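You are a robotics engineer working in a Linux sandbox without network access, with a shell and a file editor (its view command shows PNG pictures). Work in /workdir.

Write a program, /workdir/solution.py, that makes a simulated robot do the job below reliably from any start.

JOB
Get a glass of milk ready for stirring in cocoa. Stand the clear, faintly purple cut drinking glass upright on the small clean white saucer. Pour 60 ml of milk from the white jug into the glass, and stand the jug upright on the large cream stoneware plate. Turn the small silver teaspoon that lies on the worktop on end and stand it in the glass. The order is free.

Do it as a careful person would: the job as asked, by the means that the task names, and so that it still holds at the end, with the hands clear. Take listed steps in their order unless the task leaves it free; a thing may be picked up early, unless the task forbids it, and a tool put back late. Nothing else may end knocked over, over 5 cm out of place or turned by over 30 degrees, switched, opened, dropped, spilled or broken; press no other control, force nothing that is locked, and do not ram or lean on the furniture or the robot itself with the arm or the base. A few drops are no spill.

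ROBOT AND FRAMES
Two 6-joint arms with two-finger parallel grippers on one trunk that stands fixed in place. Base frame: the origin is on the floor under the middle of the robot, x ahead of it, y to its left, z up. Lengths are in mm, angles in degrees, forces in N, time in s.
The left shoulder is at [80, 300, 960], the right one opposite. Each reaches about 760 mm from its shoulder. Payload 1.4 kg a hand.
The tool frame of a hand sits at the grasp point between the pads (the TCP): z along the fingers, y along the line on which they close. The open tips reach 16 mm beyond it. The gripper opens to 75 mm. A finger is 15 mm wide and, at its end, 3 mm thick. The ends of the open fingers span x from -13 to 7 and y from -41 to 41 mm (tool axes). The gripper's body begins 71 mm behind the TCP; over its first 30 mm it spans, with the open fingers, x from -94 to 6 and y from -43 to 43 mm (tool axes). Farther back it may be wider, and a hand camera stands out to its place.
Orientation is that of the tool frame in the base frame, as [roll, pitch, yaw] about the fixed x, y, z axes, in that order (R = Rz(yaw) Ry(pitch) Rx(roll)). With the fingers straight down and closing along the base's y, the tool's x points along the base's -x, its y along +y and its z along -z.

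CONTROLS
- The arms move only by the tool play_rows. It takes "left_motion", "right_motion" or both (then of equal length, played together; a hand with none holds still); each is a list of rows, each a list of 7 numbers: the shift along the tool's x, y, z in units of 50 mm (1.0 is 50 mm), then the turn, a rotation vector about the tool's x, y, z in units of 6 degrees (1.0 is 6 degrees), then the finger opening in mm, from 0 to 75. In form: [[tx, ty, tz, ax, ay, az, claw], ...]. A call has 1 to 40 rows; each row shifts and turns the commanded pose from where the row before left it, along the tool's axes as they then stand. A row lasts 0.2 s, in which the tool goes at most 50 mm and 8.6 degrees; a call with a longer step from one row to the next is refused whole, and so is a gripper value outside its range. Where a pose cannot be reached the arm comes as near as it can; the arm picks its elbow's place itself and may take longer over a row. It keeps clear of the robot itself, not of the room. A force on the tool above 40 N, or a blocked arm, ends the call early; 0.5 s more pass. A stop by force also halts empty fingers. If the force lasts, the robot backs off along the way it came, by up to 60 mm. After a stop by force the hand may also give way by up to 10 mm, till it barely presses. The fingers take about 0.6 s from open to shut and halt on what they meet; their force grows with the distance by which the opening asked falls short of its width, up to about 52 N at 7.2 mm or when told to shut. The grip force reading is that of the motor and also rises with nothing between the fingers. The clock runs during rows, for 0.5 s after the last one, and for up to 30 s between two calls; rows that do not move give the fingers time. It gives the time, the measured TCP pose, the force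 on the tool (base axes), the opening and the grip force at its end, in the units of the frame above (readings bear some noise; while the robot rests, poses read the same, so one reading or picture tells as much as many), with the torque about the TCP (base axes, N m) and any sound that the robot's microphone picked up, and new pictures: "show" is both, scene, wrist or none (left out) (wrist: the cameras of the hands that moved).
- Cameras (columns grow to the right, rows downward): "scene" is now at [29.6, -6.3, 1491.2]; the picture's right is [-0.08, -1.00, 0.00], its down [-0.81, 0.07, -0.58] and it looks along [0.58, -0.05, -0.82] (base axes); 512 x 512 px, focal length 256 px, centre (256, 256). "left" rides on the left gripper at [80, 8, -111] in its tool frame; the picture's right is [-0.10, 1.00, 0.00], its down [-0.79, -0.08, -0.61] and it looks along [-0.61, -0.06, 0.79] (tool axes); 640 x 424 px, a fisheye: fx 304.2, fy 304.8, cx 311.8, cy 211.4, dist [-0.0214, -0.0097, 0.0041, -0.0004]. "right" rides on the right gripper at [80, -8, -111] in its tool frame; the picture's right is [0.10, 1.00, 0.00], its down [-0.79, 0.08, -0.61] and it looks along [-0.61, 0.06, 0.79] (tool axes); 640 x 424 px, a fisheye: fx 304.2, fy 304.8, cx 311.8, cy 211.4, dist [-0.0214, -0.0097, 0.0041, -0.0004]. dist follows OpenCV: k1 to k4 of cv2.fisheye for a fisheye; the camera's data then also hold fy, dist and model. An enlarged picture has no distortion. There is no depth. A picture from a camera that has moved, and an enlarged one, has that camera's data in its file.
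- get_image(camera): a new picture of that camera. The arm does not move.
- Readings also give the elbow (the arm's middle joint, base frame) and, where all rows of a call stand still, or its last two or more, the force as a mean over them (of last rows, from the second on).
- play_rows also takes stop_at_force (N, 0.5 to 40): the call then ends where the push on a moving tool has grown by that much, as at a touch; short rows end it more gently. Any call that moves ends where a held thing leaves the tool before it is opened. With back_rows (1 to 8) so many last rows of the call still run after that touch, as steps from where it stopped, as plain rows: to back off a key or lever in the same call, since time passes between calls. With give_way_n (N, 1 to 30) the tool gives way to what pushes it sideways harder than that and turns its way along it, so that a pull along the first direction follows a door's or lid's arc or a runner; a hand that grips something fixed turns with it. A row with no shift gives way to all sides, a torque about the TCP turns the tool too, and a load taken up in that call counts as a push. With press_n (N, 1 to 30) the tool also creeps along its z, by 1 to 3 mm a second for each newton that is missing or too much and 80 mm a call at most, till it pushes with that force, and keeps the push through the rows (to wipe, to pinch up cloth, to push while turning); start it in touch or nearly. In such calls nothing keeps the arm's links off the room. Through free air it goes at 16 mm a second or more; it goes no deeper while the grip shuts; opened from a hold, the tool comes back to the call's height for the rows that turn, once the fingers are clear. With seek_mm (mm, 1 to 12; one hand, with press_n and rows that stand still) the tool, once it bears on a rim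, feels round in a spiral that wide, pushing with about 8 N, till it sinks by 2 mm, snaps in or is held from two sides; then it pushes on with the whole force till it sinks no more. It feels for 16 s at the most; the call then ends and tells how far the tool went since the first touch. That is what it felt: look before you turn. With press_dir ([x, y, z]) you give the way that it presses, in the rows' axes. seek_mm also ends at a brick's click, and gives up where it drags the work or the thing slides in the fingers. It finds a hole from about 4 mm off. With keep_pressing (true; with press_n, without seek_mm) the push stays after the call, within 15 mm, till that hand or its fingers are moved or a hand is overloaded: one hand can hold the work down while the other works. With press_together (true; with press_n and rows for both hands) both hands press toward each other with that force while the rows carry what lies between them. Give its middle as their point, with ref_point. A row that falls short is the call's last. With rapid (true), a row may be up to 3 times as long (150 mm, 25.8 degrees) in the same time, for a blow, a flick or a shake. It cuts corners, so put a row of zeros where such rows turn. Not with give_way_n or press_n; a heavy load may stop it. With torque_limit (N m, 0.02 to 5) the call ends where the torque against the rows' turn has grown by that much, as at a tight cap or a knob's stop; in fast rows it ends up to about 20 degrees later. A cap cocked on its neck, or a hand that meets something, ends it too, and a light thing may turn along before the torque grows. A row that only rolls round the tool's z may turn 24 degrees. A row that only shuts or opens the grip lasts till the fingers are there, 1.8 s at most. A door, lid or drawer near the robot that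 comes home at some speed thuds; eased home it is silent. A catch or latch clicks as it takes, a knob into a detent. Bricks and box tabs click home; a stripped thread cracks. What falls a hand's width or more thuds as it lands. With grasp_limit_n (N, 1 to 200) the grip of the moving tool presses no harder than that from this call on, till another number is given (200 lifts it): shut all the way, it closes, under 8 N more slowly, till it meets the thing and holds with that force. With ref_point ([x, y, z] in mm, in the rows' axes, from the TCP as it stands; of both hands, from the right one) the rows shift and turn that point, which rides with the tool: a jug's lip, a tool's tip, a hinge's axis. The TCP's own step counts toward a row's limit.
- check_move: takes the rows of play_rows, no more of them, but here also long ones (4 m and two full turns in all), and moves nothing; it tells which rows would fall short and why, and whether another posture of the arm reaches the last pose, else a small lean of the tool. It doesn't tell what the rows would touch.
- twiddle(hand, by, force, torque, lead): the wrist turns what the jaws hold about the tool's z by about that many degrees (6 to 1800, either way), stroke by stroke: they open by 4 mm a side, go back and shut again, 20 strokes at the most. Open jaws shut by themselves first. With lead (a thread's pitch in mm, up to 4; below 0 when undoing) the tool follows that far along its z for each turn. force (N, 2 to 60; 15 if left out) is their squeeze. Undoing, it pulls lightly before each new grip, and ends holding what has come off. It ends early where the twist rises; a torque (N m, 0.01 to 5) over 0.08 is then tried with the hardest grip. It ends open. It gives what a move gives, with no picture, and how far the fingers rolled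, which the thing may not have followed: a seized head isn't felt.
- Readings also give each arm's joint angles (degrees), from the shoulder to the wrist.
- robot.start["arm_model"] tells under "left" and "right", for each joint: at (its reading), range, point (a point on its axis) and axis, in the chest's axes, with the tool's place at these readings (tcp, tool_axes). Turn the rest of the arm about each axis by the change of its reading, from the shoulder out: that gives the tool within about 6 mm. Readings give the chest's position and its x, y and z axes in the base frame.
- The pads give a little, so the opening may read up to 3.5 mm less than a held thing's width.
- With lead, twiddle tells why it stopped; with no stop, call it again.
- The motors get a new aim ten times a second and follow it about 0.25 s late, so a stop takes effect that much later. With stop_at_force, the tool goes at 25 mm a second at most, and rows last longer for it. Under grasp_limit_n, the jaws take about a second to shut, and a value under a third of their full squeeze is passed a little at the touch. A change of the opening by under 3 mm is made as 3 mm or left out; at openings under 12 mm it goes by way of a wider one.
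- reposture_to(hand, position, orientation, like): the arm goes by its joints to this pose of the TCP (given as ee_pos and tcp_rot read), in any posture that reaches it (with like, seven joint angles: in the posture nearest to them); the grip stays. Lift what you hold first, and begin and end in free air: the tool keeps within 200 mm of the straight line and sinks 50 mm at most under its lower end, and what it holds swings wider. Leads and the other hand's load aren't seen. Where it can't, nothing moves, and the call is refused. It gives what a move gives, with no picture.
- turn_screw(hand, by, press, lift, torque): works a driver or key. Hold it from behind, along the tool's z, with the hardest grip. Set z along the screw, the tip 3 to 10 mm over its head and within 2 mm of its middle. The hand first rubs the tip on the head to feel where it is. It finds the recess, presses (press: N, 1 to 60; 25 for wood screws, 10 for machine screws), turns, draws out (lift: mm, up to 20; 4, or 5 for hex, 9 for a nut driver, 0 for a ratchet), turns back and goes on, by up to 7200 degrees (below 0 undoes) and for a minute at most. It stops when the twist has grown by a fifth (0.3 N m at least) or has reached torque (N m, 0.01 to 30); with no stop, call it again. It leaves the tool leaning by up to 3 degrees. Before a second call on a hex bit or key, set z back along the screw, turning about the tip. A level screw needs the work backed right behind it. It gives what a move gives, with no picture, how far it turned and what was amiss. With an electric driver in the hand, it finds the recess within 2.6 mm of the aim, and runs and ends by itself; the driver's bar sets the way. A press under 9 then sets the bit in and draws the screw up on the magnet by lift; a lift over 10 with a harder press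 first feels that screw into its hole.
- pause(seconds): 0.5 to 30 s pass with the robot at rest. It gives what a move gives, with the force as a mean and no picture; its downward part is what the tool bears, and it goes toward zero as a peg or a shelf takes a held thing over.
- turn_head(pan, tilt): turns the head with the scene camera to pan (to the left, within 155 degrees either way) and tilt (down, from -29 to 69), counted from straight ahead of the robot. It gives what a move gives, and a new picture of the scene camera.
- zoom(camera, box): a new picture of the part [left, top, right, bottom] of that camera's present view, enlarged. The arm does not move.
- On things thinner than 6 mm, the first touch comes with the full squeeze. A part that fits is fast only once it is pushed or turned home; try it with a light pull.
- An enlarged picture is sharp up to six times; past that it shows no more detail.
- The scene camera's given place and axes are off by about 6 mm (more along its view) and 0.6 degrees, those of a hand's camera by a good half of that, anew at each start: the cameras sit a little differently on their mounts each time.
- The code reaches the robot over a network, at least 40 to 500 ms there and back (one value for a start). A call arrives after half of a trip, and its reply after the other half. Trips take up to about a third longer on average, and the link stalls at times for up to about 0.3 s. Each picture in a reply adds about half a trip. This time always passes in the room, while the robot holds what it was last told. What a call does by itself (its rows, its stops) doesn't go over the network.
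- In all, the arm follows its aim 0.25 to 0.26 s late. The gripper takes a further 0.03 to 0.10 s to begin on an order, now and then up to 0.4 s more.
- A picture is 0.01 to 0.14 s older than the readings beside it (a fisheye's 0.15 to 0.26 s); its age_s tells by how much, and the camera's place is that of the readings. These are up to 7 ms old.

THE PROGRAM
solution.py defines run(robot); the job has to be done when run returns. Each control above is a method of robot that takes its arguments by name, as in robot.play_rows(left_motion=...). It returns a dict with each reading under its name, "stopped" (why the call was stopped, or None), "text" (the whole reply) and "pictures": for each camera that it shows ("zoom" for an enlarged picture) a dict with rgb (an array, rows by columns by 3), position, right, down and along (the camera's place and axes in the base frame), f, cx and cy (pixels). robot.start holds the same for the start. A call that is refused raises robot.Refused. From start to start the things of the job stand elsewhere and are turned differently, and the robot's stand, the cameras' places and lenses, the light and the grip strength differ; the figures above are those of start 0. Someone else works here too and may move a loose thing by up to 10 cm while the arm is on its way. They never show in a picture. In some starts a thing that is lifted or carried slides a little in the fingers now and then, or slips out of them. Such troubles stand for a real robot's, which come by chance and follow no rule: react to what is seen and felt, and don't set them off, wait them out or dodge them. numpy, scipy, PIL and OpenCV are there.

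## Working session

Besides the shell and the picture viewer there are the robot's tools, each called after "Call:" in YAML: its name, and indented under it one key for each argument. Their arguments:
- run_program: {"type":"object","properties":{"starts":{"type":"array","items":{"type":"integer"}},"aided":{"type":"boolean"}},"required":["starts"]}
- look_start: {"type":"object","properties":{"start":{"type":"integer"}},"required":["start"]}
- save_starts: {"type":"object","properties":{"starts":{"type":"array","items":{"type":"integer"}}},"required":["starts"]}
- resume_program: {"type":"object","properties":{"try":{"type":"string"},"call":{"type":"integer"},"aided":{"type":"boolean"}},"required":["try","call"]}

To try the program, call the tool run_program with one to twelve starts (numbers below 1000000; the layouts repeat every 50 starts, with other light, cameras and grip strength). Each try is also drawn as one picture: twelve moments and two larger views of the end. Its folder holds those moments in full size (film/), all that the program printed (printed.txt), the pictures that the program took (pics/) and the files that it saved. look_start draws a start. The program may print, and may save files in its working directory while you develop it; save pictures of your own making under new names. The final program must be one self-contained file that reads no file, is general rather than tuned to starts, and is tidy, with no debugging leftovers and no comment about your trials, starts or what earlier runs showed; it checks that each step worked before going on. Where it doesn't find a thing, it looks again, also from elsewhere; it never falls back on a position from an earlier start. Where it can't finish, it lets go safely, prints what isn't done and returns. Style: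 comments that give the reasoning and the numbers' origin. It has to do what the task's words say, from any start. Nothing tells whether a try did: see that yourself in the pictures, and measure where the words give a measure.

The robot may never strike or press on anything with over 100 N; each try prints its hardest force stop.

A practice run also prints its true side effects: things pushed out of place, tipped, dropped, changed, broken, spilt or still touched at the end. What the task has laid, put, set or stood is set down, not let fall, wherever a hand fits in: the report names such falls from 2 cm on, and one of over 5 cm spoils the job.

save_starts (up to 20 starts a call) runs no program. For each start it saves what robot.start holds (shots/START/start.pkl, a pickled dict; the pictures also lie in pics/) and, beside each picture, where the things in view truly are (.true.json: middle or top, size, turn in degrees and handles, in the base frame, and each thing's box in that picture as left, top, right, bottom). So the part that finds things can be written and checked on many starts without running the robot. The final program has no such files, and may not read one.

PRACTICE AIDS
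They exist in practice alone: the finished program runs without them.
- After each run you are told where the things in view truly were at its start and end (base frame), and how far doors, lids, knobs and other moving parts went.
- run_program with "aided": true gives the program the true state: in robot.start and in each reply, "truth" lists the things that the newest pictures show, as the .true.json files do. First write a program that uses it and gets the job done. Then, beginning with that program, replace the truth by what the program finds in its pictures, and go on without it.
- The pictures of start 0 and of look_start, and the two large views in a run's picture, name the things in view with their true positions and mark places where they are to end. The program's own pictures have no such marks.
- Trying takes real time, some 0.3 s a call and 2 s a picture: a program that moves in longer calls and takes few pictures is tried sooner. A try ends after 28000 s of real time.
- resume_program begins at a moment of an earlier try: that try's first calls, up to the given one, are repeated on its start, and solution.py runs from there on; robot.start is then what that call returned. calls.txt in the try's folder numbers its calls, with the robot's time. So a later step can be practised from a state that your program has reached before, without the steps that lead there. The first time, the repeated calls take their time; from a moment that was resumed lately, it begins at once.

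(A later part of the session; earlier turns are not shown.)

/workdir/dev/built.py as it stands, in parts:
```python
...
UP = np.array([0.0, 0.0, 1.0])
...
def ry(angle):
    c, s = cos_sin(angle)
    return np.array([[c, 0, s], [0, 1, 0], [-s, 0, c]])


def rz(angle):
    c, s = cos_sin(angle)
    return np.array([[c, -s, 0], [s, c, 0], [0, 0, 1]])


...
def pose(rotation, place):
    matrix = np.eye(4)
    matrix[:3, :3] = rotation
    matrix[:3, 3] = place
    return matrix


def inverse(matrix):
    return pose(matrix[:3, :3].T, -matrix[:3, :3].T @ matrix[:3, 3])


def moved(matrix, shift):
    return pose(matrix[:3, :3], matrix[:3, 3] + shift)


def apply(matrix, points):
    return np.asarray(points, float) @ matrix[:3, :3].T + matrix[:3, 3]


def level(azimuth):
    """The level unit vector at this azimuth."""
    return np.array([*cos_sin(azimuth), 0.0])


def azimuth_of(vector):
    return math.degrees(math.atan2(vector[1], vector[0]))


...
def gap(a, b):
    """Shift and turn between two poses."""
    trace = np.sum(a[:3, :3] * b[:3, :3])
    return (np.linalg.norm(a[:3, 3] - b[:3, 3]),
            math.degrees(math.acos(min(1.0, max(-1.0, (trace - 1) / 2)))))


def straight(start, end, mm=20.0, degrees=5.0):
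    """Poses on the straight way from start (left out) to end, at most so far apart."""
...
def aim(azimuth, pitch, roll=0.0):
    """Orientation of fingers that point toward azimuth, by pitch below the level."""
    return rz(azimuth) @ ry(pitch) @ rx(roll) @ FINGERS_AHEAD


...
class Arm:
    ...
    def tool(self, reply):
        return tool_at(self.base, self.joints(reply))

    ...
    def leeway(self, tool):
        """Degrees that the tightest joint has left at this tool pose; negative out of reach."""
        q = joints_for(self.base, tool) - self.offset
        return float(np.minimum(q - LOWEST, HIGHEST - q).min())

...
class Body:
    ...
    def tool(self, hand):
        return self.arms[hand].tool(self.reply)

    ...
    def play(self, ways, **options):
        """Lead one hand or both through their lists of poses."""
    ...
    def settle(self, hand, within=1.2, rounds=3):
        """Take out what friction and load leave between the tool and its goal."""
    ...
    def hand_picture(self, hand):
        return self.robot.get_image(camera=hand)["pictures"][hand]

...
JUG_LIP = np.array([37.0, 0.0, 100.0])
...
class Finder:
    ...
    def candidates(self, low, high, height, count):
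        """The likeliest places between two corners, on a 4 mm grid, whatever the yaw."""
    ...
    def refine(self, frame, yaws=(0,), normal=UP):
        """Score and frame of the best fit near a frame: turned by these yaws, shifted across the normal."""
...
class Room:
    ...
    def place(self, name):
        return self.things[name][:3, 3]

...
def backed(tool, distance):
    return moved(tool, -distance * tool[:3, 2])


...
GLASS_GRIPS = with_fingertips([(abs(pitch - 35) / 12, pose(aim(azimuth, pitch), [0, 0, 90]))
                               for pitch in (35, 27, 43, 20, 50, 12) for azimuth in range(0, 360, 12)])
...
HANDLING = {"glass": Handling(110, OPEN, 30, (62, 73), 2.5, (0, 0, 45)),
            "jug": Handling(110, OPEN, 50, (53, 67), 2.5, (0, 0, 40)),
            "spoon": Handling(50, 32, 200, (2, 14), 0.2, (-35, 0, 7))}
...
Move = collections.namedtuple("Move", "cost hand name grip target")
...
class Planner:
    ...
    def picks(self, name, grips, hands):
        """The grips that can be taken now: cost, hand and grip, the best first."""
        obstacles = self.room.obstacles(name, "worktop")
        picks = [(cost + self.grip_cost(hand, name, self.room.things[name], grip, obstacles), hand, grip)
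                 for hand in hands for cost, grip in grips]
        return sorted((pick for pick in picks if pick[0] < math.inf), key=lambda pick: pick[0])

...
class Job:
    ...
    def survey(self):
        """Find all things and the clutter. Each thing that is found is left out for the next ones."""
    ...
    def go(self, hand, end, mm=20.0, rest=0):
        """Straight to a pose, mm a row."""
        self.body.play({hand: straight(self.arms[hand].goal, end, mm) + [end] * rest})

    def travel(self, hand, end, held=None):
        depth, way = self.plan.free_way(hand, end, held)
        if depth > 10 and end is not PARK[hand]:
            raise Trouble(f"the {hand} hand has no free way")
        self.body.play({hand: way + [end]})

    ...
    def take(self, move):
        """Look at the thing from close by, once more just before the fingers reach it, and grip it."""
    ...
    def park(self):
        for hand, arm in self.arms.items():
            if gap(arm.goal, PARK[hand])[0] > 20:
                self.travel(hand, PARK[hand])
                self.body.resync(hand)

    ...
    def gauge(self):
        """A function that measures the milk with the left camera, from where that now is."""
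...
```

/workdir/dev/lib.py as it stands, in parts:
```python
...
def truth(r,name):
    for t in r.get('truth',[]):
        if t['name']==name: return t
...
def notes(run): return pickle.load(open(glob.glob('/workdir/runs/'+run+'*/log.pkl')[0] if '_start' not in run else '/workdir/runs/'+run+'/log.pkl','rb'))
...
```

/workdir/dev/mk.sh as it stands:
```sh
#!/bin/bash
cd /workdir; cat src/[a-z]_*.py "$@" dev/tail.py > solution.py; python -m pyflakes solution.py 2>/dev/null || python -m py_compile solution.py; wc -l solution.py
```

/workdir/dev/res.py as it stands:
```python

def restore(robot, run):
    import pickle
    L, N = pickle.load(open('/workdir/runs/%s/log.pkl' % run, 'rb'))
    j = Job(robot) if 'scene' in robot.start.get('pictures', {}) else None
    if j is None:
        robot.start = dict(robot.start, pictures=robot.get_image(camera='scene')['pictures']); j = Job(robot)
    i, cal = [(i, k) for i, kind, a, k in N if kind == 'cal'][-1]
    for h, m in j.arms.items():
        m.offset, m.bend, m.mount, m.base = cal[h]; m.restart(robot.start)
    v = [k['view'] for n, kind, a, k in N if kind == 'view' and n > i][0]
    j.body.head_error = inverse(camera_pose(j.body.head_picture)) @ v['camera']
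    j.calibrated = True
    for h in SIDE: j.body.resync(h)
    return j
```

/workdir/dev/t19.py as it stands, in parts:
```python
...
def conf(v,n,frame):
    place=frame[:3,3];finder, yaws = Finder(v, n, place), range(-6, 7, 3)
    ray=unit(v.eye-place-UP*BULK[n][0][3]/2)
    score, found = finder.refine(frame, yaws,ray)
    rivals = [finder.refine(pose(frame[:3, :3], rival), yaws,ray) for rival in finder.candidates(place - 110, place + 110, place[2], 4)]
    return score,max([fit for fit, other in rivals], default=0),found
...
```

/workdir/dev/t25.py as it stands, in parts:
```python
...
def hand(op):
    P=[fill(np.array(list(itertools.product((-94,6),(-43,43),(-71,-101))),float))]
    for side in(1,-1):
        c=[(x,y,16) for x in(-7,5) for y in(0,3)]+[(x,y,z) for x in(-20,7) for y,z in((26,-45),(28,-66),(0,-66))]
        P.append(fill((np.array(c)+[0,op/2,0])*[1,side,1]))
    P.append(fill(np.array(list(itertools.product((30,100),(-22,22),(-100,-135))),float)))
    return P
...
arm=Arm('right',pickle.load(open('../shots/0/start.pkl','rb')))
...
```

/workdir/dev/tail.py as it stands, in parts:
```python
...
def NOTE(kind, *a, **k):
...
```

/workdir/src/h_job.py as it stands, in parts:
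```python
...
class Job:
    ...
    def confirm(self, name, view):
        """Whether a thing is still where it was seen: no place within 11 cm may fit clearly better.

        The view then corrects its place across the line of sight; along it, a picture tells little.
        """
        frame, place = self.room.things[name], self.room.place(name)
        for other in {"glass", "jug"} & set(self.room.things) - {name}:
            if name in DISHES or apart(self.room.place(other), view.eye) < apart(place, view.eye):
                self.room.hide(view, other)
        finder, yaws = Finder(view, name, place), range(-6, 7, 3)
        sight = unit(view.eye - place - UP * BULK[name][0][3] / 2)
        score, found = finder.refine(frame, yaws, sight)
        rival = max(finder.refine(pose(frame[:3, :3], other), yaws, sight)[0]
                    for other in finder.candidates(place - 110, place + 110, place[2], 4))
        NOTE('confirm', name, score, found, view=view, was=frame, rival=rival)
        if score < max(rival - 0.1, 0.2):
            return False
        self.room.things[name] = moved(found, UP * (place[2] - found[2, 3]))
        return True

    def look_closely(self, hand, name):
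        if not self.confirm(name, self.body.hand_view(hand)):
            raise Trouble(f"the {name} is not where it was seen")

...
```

View /workdir/v/a.png

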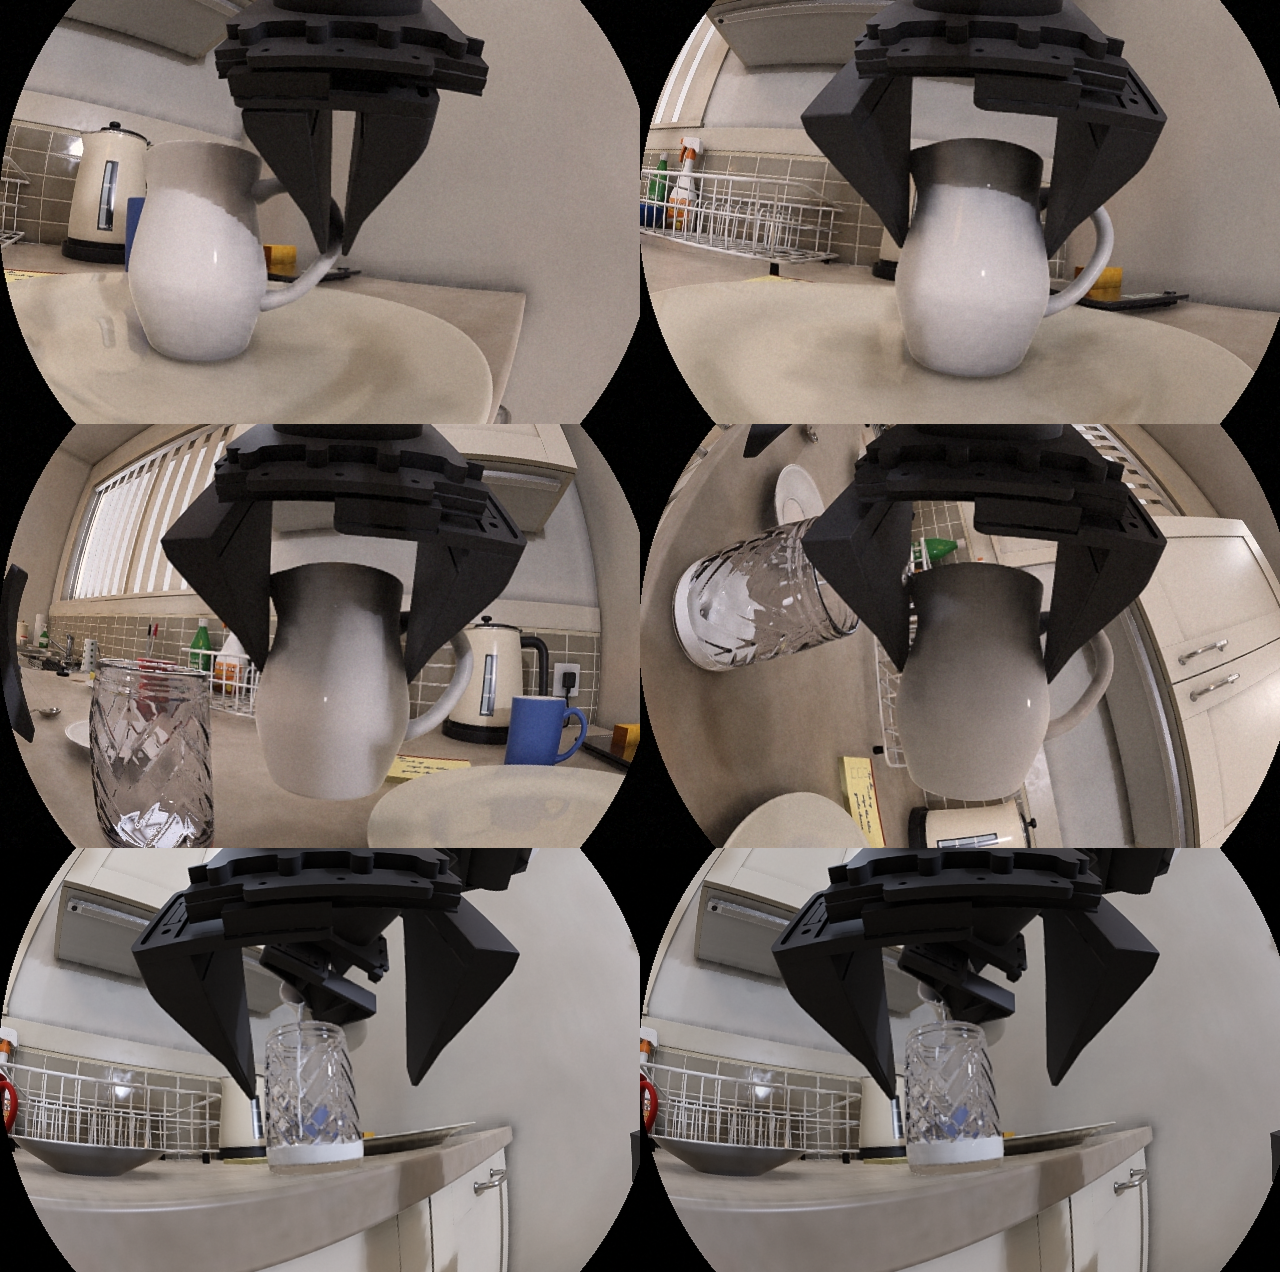

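```bash
cd /workdir/dev; cat > t26.py <<'E'
from lib import *
NAMES = dict(glass='drinking glass', saucer='saucer', jug='milk jug', plate='large stoneware plate', spoon='teaspoon')
def tf(r,name):
    t=truth(r,NAMES[name])
    if not t: return None
    c = np.array(t['centre'][:2] + [t['foot_top_z'][0]], float)
    if name=='jug': c=c-20*level(t['yaw'])
    return c
for run in sys.argv[1:]:
    L,N=notes(run); conf=[]
    for i,kind,a,k in N:
        if kind=='confirm': conf.append((a,k))
        if kind=='at grip' and a[0]!='spoon':
            p=[tf(L[j][2],a[0]) for j in (i-2,i,i+1)]
            if any(x is None for x in p): print(run,i,'none'); continue
            T=a[3]; fw=level(azimuth_of(T[:3,2])); lat=T[:3,1]
            mv=[(c[0][2][:3,3]-c[1]['was'][:3,3])@lat for c in conf[-2:]]
            print(run,i,a[0],a[1],'push fw %.0f lat %.0f | shut fw %.0f lat %.0f'%((p[1]-p[0])@fw,(p[1]-p[0])@lat,(p[2]-p[1])@fw,(p[2]-p[1])@lat),'| hand off lat %.1f z %.1f'%((a[2]-a[3])[:3,3]@lat,(a[2]-a[3])[2,3]),'looks lat %.1f %.1f'%tuple(mv),'w',L[i+1][2][a[1]+'_grip_width'])
E
python t26.py $(ls ../runs | grep "^01[89]\|^020")
```

```text
018_start0 32 jug right push fw 0 lat 0 | shut fw 0 lat 0 | hand off lat -1.5 z 1.7 looks lat -2.5 -1.5 w 61.9
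018_start0 55 glass left push fw 0 lat 0 | shut fw 0 lat 2 | hand off lat 0.4 z -1.7 looks lat -0.3 2.3 w 66.7
018_start10 32 jug right push fw 0 lat 0 | shut fw 0 lat -1 | hand off lat -2.6 z -4.0 looks lat 1.4 -1.8 w 61.3
018_start10 54 glass left push fw 0 lat 0 | shut fw 0 lat 0 | hand off lat -0.1 z -0.2 looks lat 0.6 0.7 w 67.5
018_start23 33 jug right push fw 0 lat 0 | shut fw -0 lat 1 | hand off lat 0.2 z -0.3 looks lat -1.4 -0.4 w 61.0
018_start23 54 glass left push fw 0 lat 0 | shut fw 0 lat 0 | hand off lat 0.5 z 0.4 looks lat 1.7 0.1 w 67.2
018_start23 80 jug right push fw 0 lat 0 | shut fw 0 lat 0 | hand off lat -1.4 z 1.0 looks lat -0.0 -1.2 w 61.6
018_start23 145 glass left push fw 0 lat 0 | shut fw 0 lat 1 | hand off lat 0.2 z 0.9 looks lat 1.0 1.6 w 67.2
018_start28 34 jug right push fw 0 lat 0 | shut fw -0 lat 1 | hand off lat 2.0 z 3.1 looks lat -0.6 -0.8 w 60.6
018_start28 57 glass left push fw 0 lat 0 | shut fw 0 lat 1 | hand off lat -0.8 z 1.3 looks lat -1.0 2.0 w 66.2
018_start28 81 jug right push fw 0 lat 0 | shut fw -0 lat -1 | hand off lat -1.5 z 0.5 looks lat 0.4 -0.3 w 61.1
018_start28 172 glass left push fw 0 lat 0 | shut fw 0 lat 0 | hand off lat -0.0 z 1.8 looks lat 0.0 1.0 w 66.7
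018_start6 34 jug right push fw 0 lat 0 | shut fw -0 lat 1 | hand off lat 1.0 z -1.6 looks lat 0.9 0.2 w 61.2
018_start6 55 jug right push fw 0 lat 0 | shut fw 1 lat 1 | hand off lat 0.4 z -0.5 looks lat 0.5 1.5 w 61.5
018_start6 78 glass left push fw 0 lat 0 | shut fw 0 lat 2 | hand off lat 2.3 z 0.3 looks lat 0.0 0.0 w 67.3
018_start6 122 jug right push fw 0 lat 0 | shut fw 0 lat 0 | hand off lat 0.1 z 1.5 looks lat 0.1 -0.1 w 61.2
018_start6 246 glass left push fw 0 lat 0 | shut fw 1 lat -1 | hand off lat -0.4 z 0.2 looks lat 2.0 -0.3 w 67.3
019_start0 33 jug right push fw 0 lat 0 | shut fw 0 lat -0 | hand off lat -1.0 z -0.6 looks lat -1.8 -2.0 w 61.6
019_start0 55 glass left push fw 0 lat 0 | shut fw 0 lat 1 | hand off lat -0.4 z -2.0 looks lat 1.7 1.7 w 66.9
019_start0 80 jug right push fw 0 lat 0 | shut fw 0 lat 0 | hand off lat 0.5 z 1.1 looks lat -0.6 -0.0 w 61.6
019_start10 32 jug right push fw 0 lat 0 | shut fw 0 lat 0 | hand off lat -1.8 z -3.3 looks lat 0.7 -2.0 w 61.0
019_start10 55 glass left push fw 0 lat 0 | shut fw 0 lat 1 | hand off lat 0.4 z -1.7 looks lat -0.6 -0.3 w 67.5
019_start10 76 jug right push fw 0 lat 0 | shut fw 1 lat -1 | hand off lat -0.6 z 0.1 looks lat -0.3 -0.7 w 61.6
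019_start10 214 glass left push fw 0 lat 0 | shut fw 2 lat 3 | hand off lat -1.1 z -0.3 looks lat 6.3 0.3 w 67.8
019_start13 34 jug right push fw 0 lat 0 | shut fw -0 lat 1 | hand off lat 2.1 z 1.1 looks lat -4.7 -0.3 w 60.8
019_start13 68 glass left push fw 0 lat 0 | shut fw 0 lat 2 | hand off lat 0.2 z -1.9 looks lat 1.7 1.7 w 66.2
019_start13 91 jug right push fw 0 lat 0 | shut fw 0 lat 1 | hand off lat 0.9 z 0.5 looks lat 0.0 -1.7 w 61.2
019_start17 32 jug right push fw 0 lat 0 | shut fw 0 lat 0 | hand off lat 0.5 z 0.8 looks lat -2.0 0.3 w 61.5
019_start17 54 glass left push fw 0 lat 0 | shut fw 0 lat 1 | hand off lat -0.7 z -0.5 looks lat 3.0 1.0 w 67.5
019_start17 76 jug right push fw 0 lat 0 | shut fw 1 lat -0 | hand off lat 0.6 z -0.8 looks lat -2.0 -0.3 w 61.8
019_start2 34 jug right push fw 0 lat 0 | shut fw -1 lat 1 | hand off lat 0.6 z -8.5 looks lat -1.3 -1.0 w 60.5
019_start2 67 jug right push fw 0 lat 0 | shut fw 0 lat 0 | hand off lat 0.8 z -4.2 looks lat -0.3 -1.4 w 60.5
019_start24 34 jug right push fw 0 lat 0 | shut fw 0 lat 0 | hand off lat -1.6 z 2.2 looks lat 1.1 -0.9 w 61.0
019_start24 57 glass right push fw 0 lat 0 | shut fw 1 lat 1 | hand off lat -0.0 z 1.1 looks lat -4.3 -1.0 w 67.1
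019_start24 81 jug right push fw 0 lat 0 | shut fw 0 lat 0 | hand off lat 0.1 z 0.4 looks lat 1.3 -0.7 w 61.6
019_start3 34 jug right push fw 0 lat 0 | shut fw -0 lat 2 | hand off lat 2.2 z -4.2 looks lat -0.0 -0.0 w 61.1
019_start3 64 jug right push fw 0 lat 0 | shut fw 1 lat 2 | hand off lat 0.8 z -2.4 looks lat -0.7 0.6 w 60.9
019_start3 84 glass left push fw 0 lat 0 | shut fw 0 lat 1 | hand off lat -0.1 z -0.1 looks lat 0.3 1.7 w 67.2
019_start3 108 jug right push fw 0 lat 0 | shut fw 0 lat 0 | hand off lat 0.7 z -1.5 looks lat -2.3 -0.3 w 61.1
019_start5 34 jug right push fw 0 lat 0 | shut fw 1 lat -1 | hand off lat -1.2 z -1.2 looks lat -0.0 -2.6 w 61.0
019_start5 57 glass left push fw 0 lat 0 | shut fw 0 lat 0 | hand off lat 0.2 z 2.3 looks lat -2.0 1.0 w 65.8
019_start5 82 jug right push fw 0 lat 0 | shut fw 0 lat 0 | hand off lat 1.3 z -0.2 looks lat -1.3 0.3 w 61.1
019_start8 34 jug right push fw 15 lat 7 | shut fw 1 lat 2 | hand off lat 8.0 z 3.5 looks lat -2.1 0.8 w 59.6
020_start0 16 jug right push fw 1 lat -0 | shut fw 0 lat -2 | hand off lat -0.1 z 0.8 looks lat 1.7 -2.6 w 7.4
020_start0 41 jug right push fw 6 lat -1 | shut fw 3 lat -1 | hand off lat -1.0 z 2.4 looks lat 0.0 -2.7 w 68.1
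```

```bash
cd /workdir/dev; python - <<'E'
from lib import *
L,N=notes('020_start0')
for i in list(range(14,22))+list(range(38,48))+list(range(79,85)):
    r=L[i][2]; t=truth(r,'milk jug')
    print(i,L[i][0],t and (t['centre'],t['yaw'],t['tilt'],t['foot_top_z']),r.get('right_ee_pos'),r.get('right_contact_force'),r.get('right_grip_width'))
im=cv2.imread('/workdir/runs/020_start0/b0_right.png')[::-1,::-1]
im2=cv2.imread('/workdir/runs/020_start0/b74_right.png')[::-1,::-1]
cv2.imwrite('/workdir/v/a.png',cv2.resize(np.hstack([im[100:390,230:500],im2[100:390,230:500]]),None,fx=2.4,fy=2.4,interpolation=cv2.INTER_CUBIC))
E
```

```text
14 get_image ([519.0, -439.0, 958.0], -139.0, 0, [908.0, 1008.0]) None None None
15 play_rows ([519.0, -439.0, 958.0], -139.0, 0, [908.0, 1008.0]) [446.8, -439.8, 1010.0] [-3.0, 0.9, 0.1] 34.5
16 play_rows ([520.0, -441.0, 958.0], -136.0, 0, [908.0, 1008.0]) [467.0, -469.6, 987.2] [-4.3, 2.5, -1.7] 34.5
17 play_rows ([519.0, -443.0, 958.0], -134.0, 0, [908.0, 1008.0]) [468.7, -469.7, 988.6] [-3.6, 1.8, -0.1] 7.4
18 get_image ([519.0, -443.0, 958.0], -134.0, 0, [908.0, 1008.0]) None None None
19 get_image ([519.0, -443.0, 958.0], -134.0, 0, [908.0, 1008.0]) None None None
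20 play_rows ([528.0, -466.0, 958.0], -105.0, 0, [908.0, 1008.0]) [477.7, -470.4, 1034.6] [0.0, -0.2, -0.9] 0.0
21 get_image ([528.0, -466.0, 958.0], -105.0, 0, [908.0, 1008.0]) None None None
38 play_rows ([528.0, -466.0, 958.0], -105.0, 0, [908.0, 1008.0]) [469.9, -433.5, 1024.6] [-3.2, 1.9, -1.8] 75.0
39 get_image ([528.0, -466.0, 958.0], -105.0, 0, [908.0, 1008.0]) None None None
40 play_rows ([528.0, -466.0, 958.0], -105.0, 0, [908.0, 1008.0]) [486.4, -440.7, 1012.9] [-4.1, 2.2, -1.7] 75.0
41 play_rows ([536.0, -469.0, 958.0], -97.0, 0, [908.0, 1008.0]) [522.9, -452.1, 992.2] [-5.0, 1.8, 0.3] 75.0
42 play_rows ([539.0, -471.0, 958.0], -96.0, 1, [907.0, 1010.0]) [523.9, -452.1, 991.8] [-4.5, 1.3, -0.2] 68.1
43 get_image ([539.0, -471.0, 958.0], -96.0, 1, [907.0, 1010.0]) None None None
44 get_image ([539.0, -471.0, 958.0], -96.0, 1, [907.0, 1010.0]) None None None
45 play_rows ([533.0, -469.0, 971.0], -96.0, 4, [918.0, 1025.0]) [520.0, -450.1, 1007.7] [0.6, -0.6, -5.3] 68.1
46 play_rows ([484.0, -288.0, 1001.0], -66.0, 3, [948.0, 1054.0]) [460.5, -272.1, 1036.0] [0.3, -0.5, -6.0] 68.1
47 play_rows ([488.0, -288.0, 1012.0], -66.0, 3, [960.0, 1063.0]) [463.9, -273.4, 1046.8] [2.6, -0.9, -2.2] 68.1
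79 play_rows ([536.0, -469.0, 984.0], -96.0, 2, [932.0, 1036.0]) [521.6, -452.1, 1018.8] [-3.1, 1.1, -3.0] 67.9
80 play_rows ([536.0, -469.0, 959.0], -96.0, 2, [907.0, 1010.0]) [521.4, -452.7, 993.0] [-3.5, 0.9, -0.3] 67.9
81 play_rows ([537.0, -470.0, 958.0], -96.0, 1, [907.0, 1010.0]) [521.2, -453.4, 991.6] [-0.7, 1.1, 3.2] 67.9
82 play_rows ([536.0, -469.0, 958.0], -96.0, 0, [908.0, 1008.0]) [521.3, -453.6, 989.6] [-1.0, 0.9, 2.0] 75.0
83 play_rows ([536.0, -469.0, 958.0], -96.0, 0, [908.0, 1008.0]) [432.1, -428.5, 1045.3] [0.9, 0.9, -1.2] 75.0
84 play_rows ([536.0, -469.0, 958.0], -96.0, 0, [908.0, 1008.0]) [431.7, -428.8, 1044.9] [2.6, 0.5, 0.5] 75.0
```

View /workdir/v/a.png

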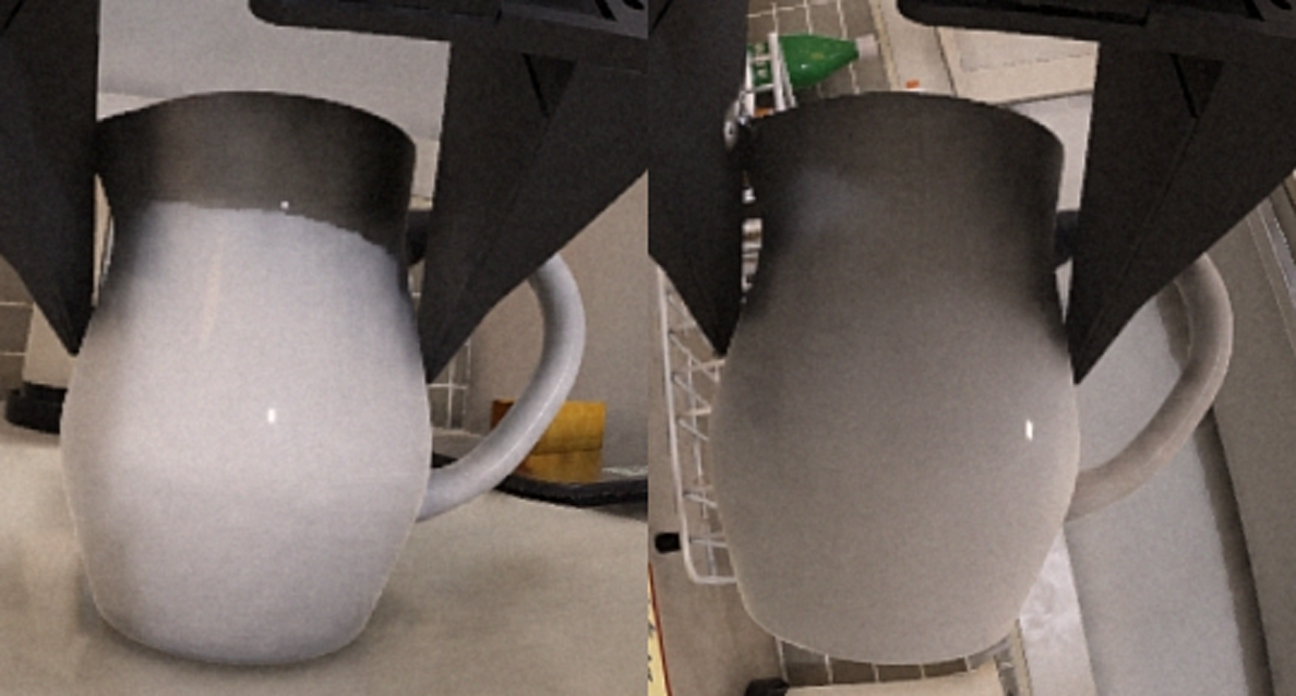

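```bash
cd /workdir/dev; cat > t27.py <<'E'
exec(open('t25.py').read().split('for az,p,z')[0])
def need(P,m):
    r=np.maximum(np.hypot(P[:,0],P[:,1])-33.5,0); k=r<m
    return (110+np.sqrt(m*m-r[k]**2)-P[k,2]).max(initial=-99)
for az,p,z,sk in [(-93,33,61,0),(-105,33,62,0),(-105,33,62,12),(-105,33,62,20),(-110,33,64,20),(-105,28,62,12),(-105,38,62,12)]:
    G=pose(aim(az,p),[0,0,z]); H=np.concatenate(hand(68)); Ho=np.concatenate(hand(75)[:3])
    hc=min(cdist(apply(backed(G,b),Ho),hp).min()-4.7 for b in (0,5,10,20,30))
    out=[]
    def F(t,g=np.zeros(3),a=0,h=110):
        R=rz(a)@ry(t)@rz(sk); return pose(R,g+UP*h-np.interp(t,[0,35],[66,12])*level(a)-R@JUG_LIP)
    for t in (0,10,20,35,45,55,65,75,85,95): out.append(need(apply(F(t)@G,H),9))
    best=[]
    for g in ([450,-170,900],[500,-150,900],[540,-100,900],[480,0,900],[480,-250,900]):
        g=np.array(g,float); rad=azimuth_of(g-arm.base)
        best.append('%d@%d'%max((min(arm.leeway(F(t,g,rad+a,150)@G) for t in (0,35,60,90)),a) for a in range(0,181,10)))
    print(az,p,z,sk,'handle clr %.1f'%hc,'lip over rim',np.round(out),best)
E
python t27.py
```

```text
-93 33 61 0 handle clr 5.7 lip over rim [-99.  29.  46.  49.  44.  40.  37.  35.  34.  36.] ['30@140', '30@140', '29@120', '29@120', '30@140']
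-105 33 62 0 handle clr 11.6 lip over rim [22. 41. 47. 47. 45. 46. 46. 46. 45. 45.] ['15@120', '17@120', '21@120', '20@120', '15@120']
-105 33 62 12 handle clr 11.6 lip over rim [-99.  37.  47.  48.  44.  41.  40.  38.  36.  38.] ['30@140', '30@140', '29@120', '29@120', '30@140']
-105 33 62 20 handle clr 11.6 lip over rim [-99.  31.  47.  50.  44.  39.  36.  33.  32.  33.] ['29@90', '31@80', '31@80', '31@80', '29@90']
-110 33 64 20 handle clr 12.4 lip over rim [-99.  38.  46.  48.  43.  40.  39.  37.  35.  38.] ['28@140', '28@130', '28@120', '28@120', '28@140']
-105 28 62 12 handle clr 12.4 lip over rim [-99.  39.  48.  48.  44.  43.  41.  38.  36.  37.] ['31@140', '30@140', '30@130', '30@130', '31@140']
-105 38 62 12 handle clr 10.7 lip over rim [-99.  36.  46.  49.  43.  39.  39.  38.  36.  38.] ['30@140', '29@130', '28@110', '29@120', '30@140']
```

```bash
cd /workdir/dev; cat > x2.py <<'E'

def run(robot):
    j = restore(robot, '019_start0'); j.survey(); plan = j.plan
    pouring = plan.pouring(j.room.place('glass'))
    j.travel('left', pouring.watch); j.body.settle('left'); j.gauge()(); print('milk', j.milk); j.park()
    grips = [g for g in GLASS_GRIPS if -0.36 < g[1][2, 2]]
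    cost, hand, grip = plan.picks("glass", grips, ['right'])[0]; arm = j.arms[hand]
    HANDLING['glass'] = HANDLING['glass']._replace(squeeze=200)
    j.take(Move(0, hand, "glass", grip, None))
    j.go(hand, moved(arm.goal, UP * 150))
    up = inverse(grip)[:3, 2]
    a = pose(aim(20, 5), [470, -150, 1120])
    j.body.play({hand: straight(arm.goal, a, 15, 3)})
    for r in range(10, 116, 5):
        j.body.play({hand: [pose(aim(20, 5, -r), [470, -150, 1120])]})
    robot.pause(seconds=8); p = robot.get_image(camera='scene')
    print((j.body.tool(hand)[:3, :3] @ up)[2], [t for t in p['truth'] if 'glass' in t['name']])
    p = j.body.hand_picture('right'); cv2.imwrite('dump.png', p['rgb'][..., ::-1])
E
cd ..; dev/mk.sh dev/res.py dev/x2.py; tail -3 runs/020_start0/calls.txt
```

```text
1874 solution.py
152 321.1 s reposture_to
153 323.0 s play_rows
154 324.0 s reposture_to
```

Call:
resume_program:
  try: "020_start0"
  call: 154
  aided: true

```text
start 0: the program crashed; ended at 360 s after 18 calls; force stops 0; side effects: none; picture: runs/021_start0/film.png
truly, at the start (base frame, mm): drinking glass middle [520.0, 276.0, 955.0], turned -47.0 degrees; saucer middle [521.0, -19.0, 910.0], turned -94.0 degrees; milk jug middle [633.0, -170.0, 950.0], turned -135.0 degrees; large stoneware plate middle [530.0, -430.0, 912.0], turned -90.0 degrees; teaspoon middle [441.0, 121.0, 907.0], turned 19.0 degrees; purple glass top [520.0, 276.0, 908.0], turned -47.0 degrees; dish brush middle [480.0, 550.0, 920.0], turned -90.0 degrees; notepad middle [697.0, -320.0, 904.0], turned -90.0 degrees; left crockery cupboard door middle [427.0, 293.0, 506.0], turned to 0.0 degrees (shut 0.0, open 108.0); side plate middle [742.0, 310.0, 910.0], turned -90.0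 degrees; mug middle [705.0, 132.0, 947.0], turned -115.0 degrees; right crockery cupboard door middle [427.0, -115.0, 506.0], turned to 0.0 degrees (shut 0.0, open 108.0)
truly, at the end (base frame, mm): drinking glass middle [444.0, -179.0, 955.0], turned -59.0 degrees; saucer middle [521.0, -19.0, 910.0], turned -94.0 degrees; milk jug middle [536.0, -469.0, 958.0], turned -96.0 degrees; large stoneware plate middle [530.0, -430.0, 912.0], turned -90.0 degrees; teaspoon middle [441.0, 121.0, 907.0], turned 19.0 degrees; purple glass top [444.0, -179.0, 908.0], turned -59.0 degrees; dish brush middle [480.0, 550.0, 920.0], turned -90.0 degrees; notepad middle [697.0, -320.0, 904.0], turned -90.0 degrees; sink plug middle [680.0, 595.0, 914.0], turned -90.0 degrees
truly, parts that move: left crockery cupboard door turns from 0 (shut) to 108 (open) degrees: 0 at the start, 0 to 0 on the way, 0 at the end; right crockery cupboard door turns from 0 (shut) to 108 (open) degrees: 0 at the start, 0 to 0 on the way, 0 at the end; kettle switch turns from 0 (shut) to 14 (open) degrees: 0 at the start, 0 to 0 on the way, 0 at the end
milk 54.02000000000004
Traceback (most recent call last):
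  File "solution.py", line 1871, in run
    try: _run(LOG)
         ~~~~^^^^^
  File "solution.py", line 1799, in run
    j.take(Move(0, hand, "glass", grip, None))
    ~~~~~~^^^^^^^^^^^^^^^^^^^^^^^^^^^^^^^^^^^^
  File "solution.py", line 1525, in take
    self.look_closely(hand, name)
    ~~~~~~~~~~~~~~~~~^^^^^^^^^^^^
  File "solution.py", line 1476, in look_closely
    raise Trouble(f"the {name} is not where it was seen")
<run_path>.Trouble: the glass is not where it was seen
```

```bash
cd /workdir/dev; cat ../runs/021_start0/notes.txt | cut -c1-150; cat vc2.py; python vc2.py 021_start0:18
```

```text
6 t326 find glass 0.51 [ 438. -174.  900.] err [-6.3  5.   0. ]  
6 t326 find jug 0.72 [ 542. -453.  900.] err [ 3.9 -3.9 -8. ] -2 
6 t326 find plate 0.79 [ 526. -425.  900.] err [-4.   5.3  0. ]  
6 t326 find saucer 0.95 [518. -18. 900.] err [-3.   1.4  0. ]  
6 t326 find spoon 0.35 [485. 138. 900.] err [-1.9  0.6  0. ] 2 
12 t345 wall 0.0 75.0
12 t345 milk 54.0
16 t357 confirm glass 0.36 [ 438. -178.  903.] err [-5.8  1.   2.6]  moved [ 0.5 -4. ] rival 0.43
18 t359 confirm glass 0.31 [ 438. -178.  898.] err [-6.  1. -2.]  moved [-0.2 -0. ] rival 0.42
18 t359 end real 82 cpu 10
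# vc2.py run:call ... ; overlay coloured by edge agreement
from lib import *
ims=[]
for arg in sys.argv[1:]:
    run,c=arg.split(':');L,N=notes(run)
    for i,kind,a,k in N:
        if kind=='confirm' and i==int(c):
            v=asview(k['view']);n=a[0];F=Finder(v,n,k['was'][:3,3]);s,f=F.refine(k['was'],range(-6,7,3))
            im=v.rgb[...,::-1].copy();im[v.clear==0]=im[v.clear==0]*.7+(40,0,0)
            e,pl,bu=LOOKS[n](apply(inverse(f),v.eye),True);P=v.pixels(apply(f,e[:,0]));w=unit(v.pixels(apply(f,e[:,0]+e[:,1]))-P)
            ag=(sample(F.fine,P)[:,:2]*-np.stack([w[:,0]**2-w[:,1]**2,2*w[:,0]*w[:,1]],1)).sum(1)
            Q=v.pixels(apply(f,pl));fl=sample(F.fine,Q)[:,2]
            lo,hi=P.min(0),P.max(0);c0=(lo+hi)/2;sc=380/((hi-lo).max()*1.2)
            im=cv2.warpAffine(im,np.array([[sc,0,190-sc*c0[0]],[0,sc,190-sc*c0[1]]]),(380,380),flags=cv2.INTER_CUBIC)
            for p,g in zip((P-c0)*sc+190,ag): cv2.circle(im,tuple(np.round(p).astype(int).tolist()),1,(0,255,0) if g>.4 else (0,255,255) if g>.1 else (0,0,255),-1)
            for p,g in zip((Q-c0)*sc+190,fl): cv2.circle(im,tuple(np.round(p).astype(int).tolist()),2,(255,0,0) if g<.3 else (255,0,255),1)
            cv2.putText(im,'%s %.2f pl %.2f'%(arg[4:],s,fl.mean()),(5,15),0,.5,(0,255,255),1);ims.append(im)
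sheet(ims,4)
```

View /workdir/v/a.png

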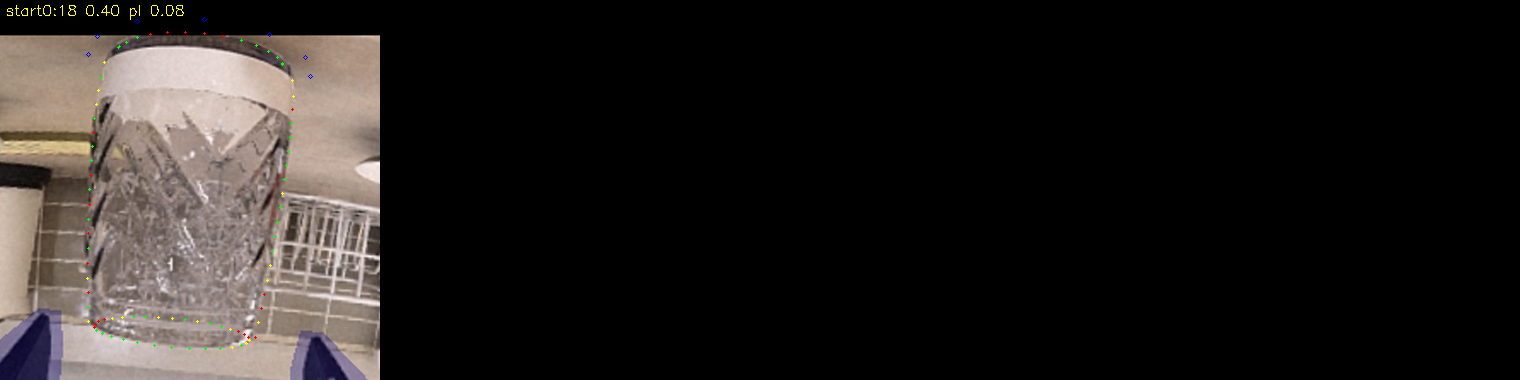

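```bash
cd /workdir; python - <<'E'
p='src/h_job.py'; s=open(p).read()
old=s[s.index("        score, found = finder.refine(frame, yaws, sight)\n"):s.index("    def look_closely")]
new='''        fits = [finder.refine(pose(frame[:3, :3], other), yaws, sight)
                for other in [place, *finder.candidates(place - 110, place + 110, place[2], 4)]]
        score, found = max([fit for fit in fits if gap(fit[1], frame)[0] < 14] + fits[:1], key=lambda fit: fit[0])
        rival = max(fit[0] for fit in fits)
        NOTE('confirm', name, score, found, view=view, was=frame, rival=rival)
        if score < max(rival - 0.1, 0.2):
            return False
        shift = found[:3, 3] - place
        self.room.things[name] = pose(found[:3, :3], place + (shift - sight * (shift @ sight)) * [1, 1, 0])
        return True

'''
open(p,'w').write(s.replace(old,new))
E
dev/mk.sh dev/res.py dev/x2.py
```

```text
1876 solution.py
```

Call:
resume_program:
  try: "020_start0"
  call: 154
  aided: true

```text
start 0: the program ran to its end; ended at 402 s after 48 calls; force stops 0; side effects: purple glass tipped; spilled 56 ml or g; purple glass is still touched; something was spilt; picture: runs/022_start0/film.png
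truly, at the start (base frame, mm): drinking glass middle [520.0, 276.0, 955.0], turned -47.0 degrees; saucer middle [521.0, -19.0, 910.0], turned -94.0 degrees; milk jug middle [633.0, -170.0, 950.0], turned -135.0 degrees; large stoneware plate middle [530.0, -430.0, 912.0], turned -90.0 degrees; teaspoon middle [441.0, 121.0, 907.0], turned 19.0 degrees; purple glass top [520.0, 276.0, 908.0], turned -47.0 degrees; dish brush middle [480.0, 550.0, 920.0], turned -90.0 degrees; notepad middle [697.0, -320.0, 904.0], turned -90.0 degrees; left crockery cupboard door middle [427.0, 293.0, 506.0], turned to 0.0 degrees (shut 0.0, open 108.0); side plate middle [742.0, 310.0, 910.0], turned -90.0 degrees; mug middle [705.0, 132.0, 947.0], turned -115.0 degrees; right crockery cupboard door middle [427.0, -115.0, 506.0], turned to 0.0 degrees (shut 0.0, open 108.0)
truly, at the end (base frame, mm): drinking glass middle [493.0, -168.0, 1132.0], turned 64.0 degrees; saucer middle [521.0, -19.0, 910.0], turned -94.0 degrees; milk jug middle [536.0, -469.0, 958.0], turned -96.0 degrees; large stoneware plate middle [530.0, -430.0, 912.0], turned -90.0 degrees; teaspoon middle [441.0, 121.0, 907.0], turned 19.0 degrees; purple glass top [523.0, -200.0, 1150.0], turned 64.0 degrees; dish brush middle [480.0, 550.0, 920.0], turned -90.0 degrees; notepad middle [697.0, -320.0, 904.0], turned -90.0 degrees; sink plug middle [680.0, 595.0, 914.0], turned -90.0 degrees; mug middle [705.0, 132.0, 947.0], turned -115.0 degrees
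truly, parts that move: left crockery cupboard door turns from 0 (shut) to 108 (open) degrees: 0 at the start, 0 to 0 on the way, 0 at the end; right crockery cupboard door turns from 0 (shut) to 108 (open) degrees: 0 at the start, 0 to 0 on the way, 0 at the end
milk 56.24000000000005
-0.36582313161757346 [{'name': 'drinking glass', 'centre': [493.0, -168.0, 1132.0], 'size': [74.0, 74.0, 110.0], 'yaw': 64.0, 'tilt': 112, 'foot_top_z': [1063.0, 1202.0]}, {'name': 'purple glass', 'top': [523.0, -200.0, 1150.0], 'size': [51.0, 51.0], 'yaw': 64.0}]
```

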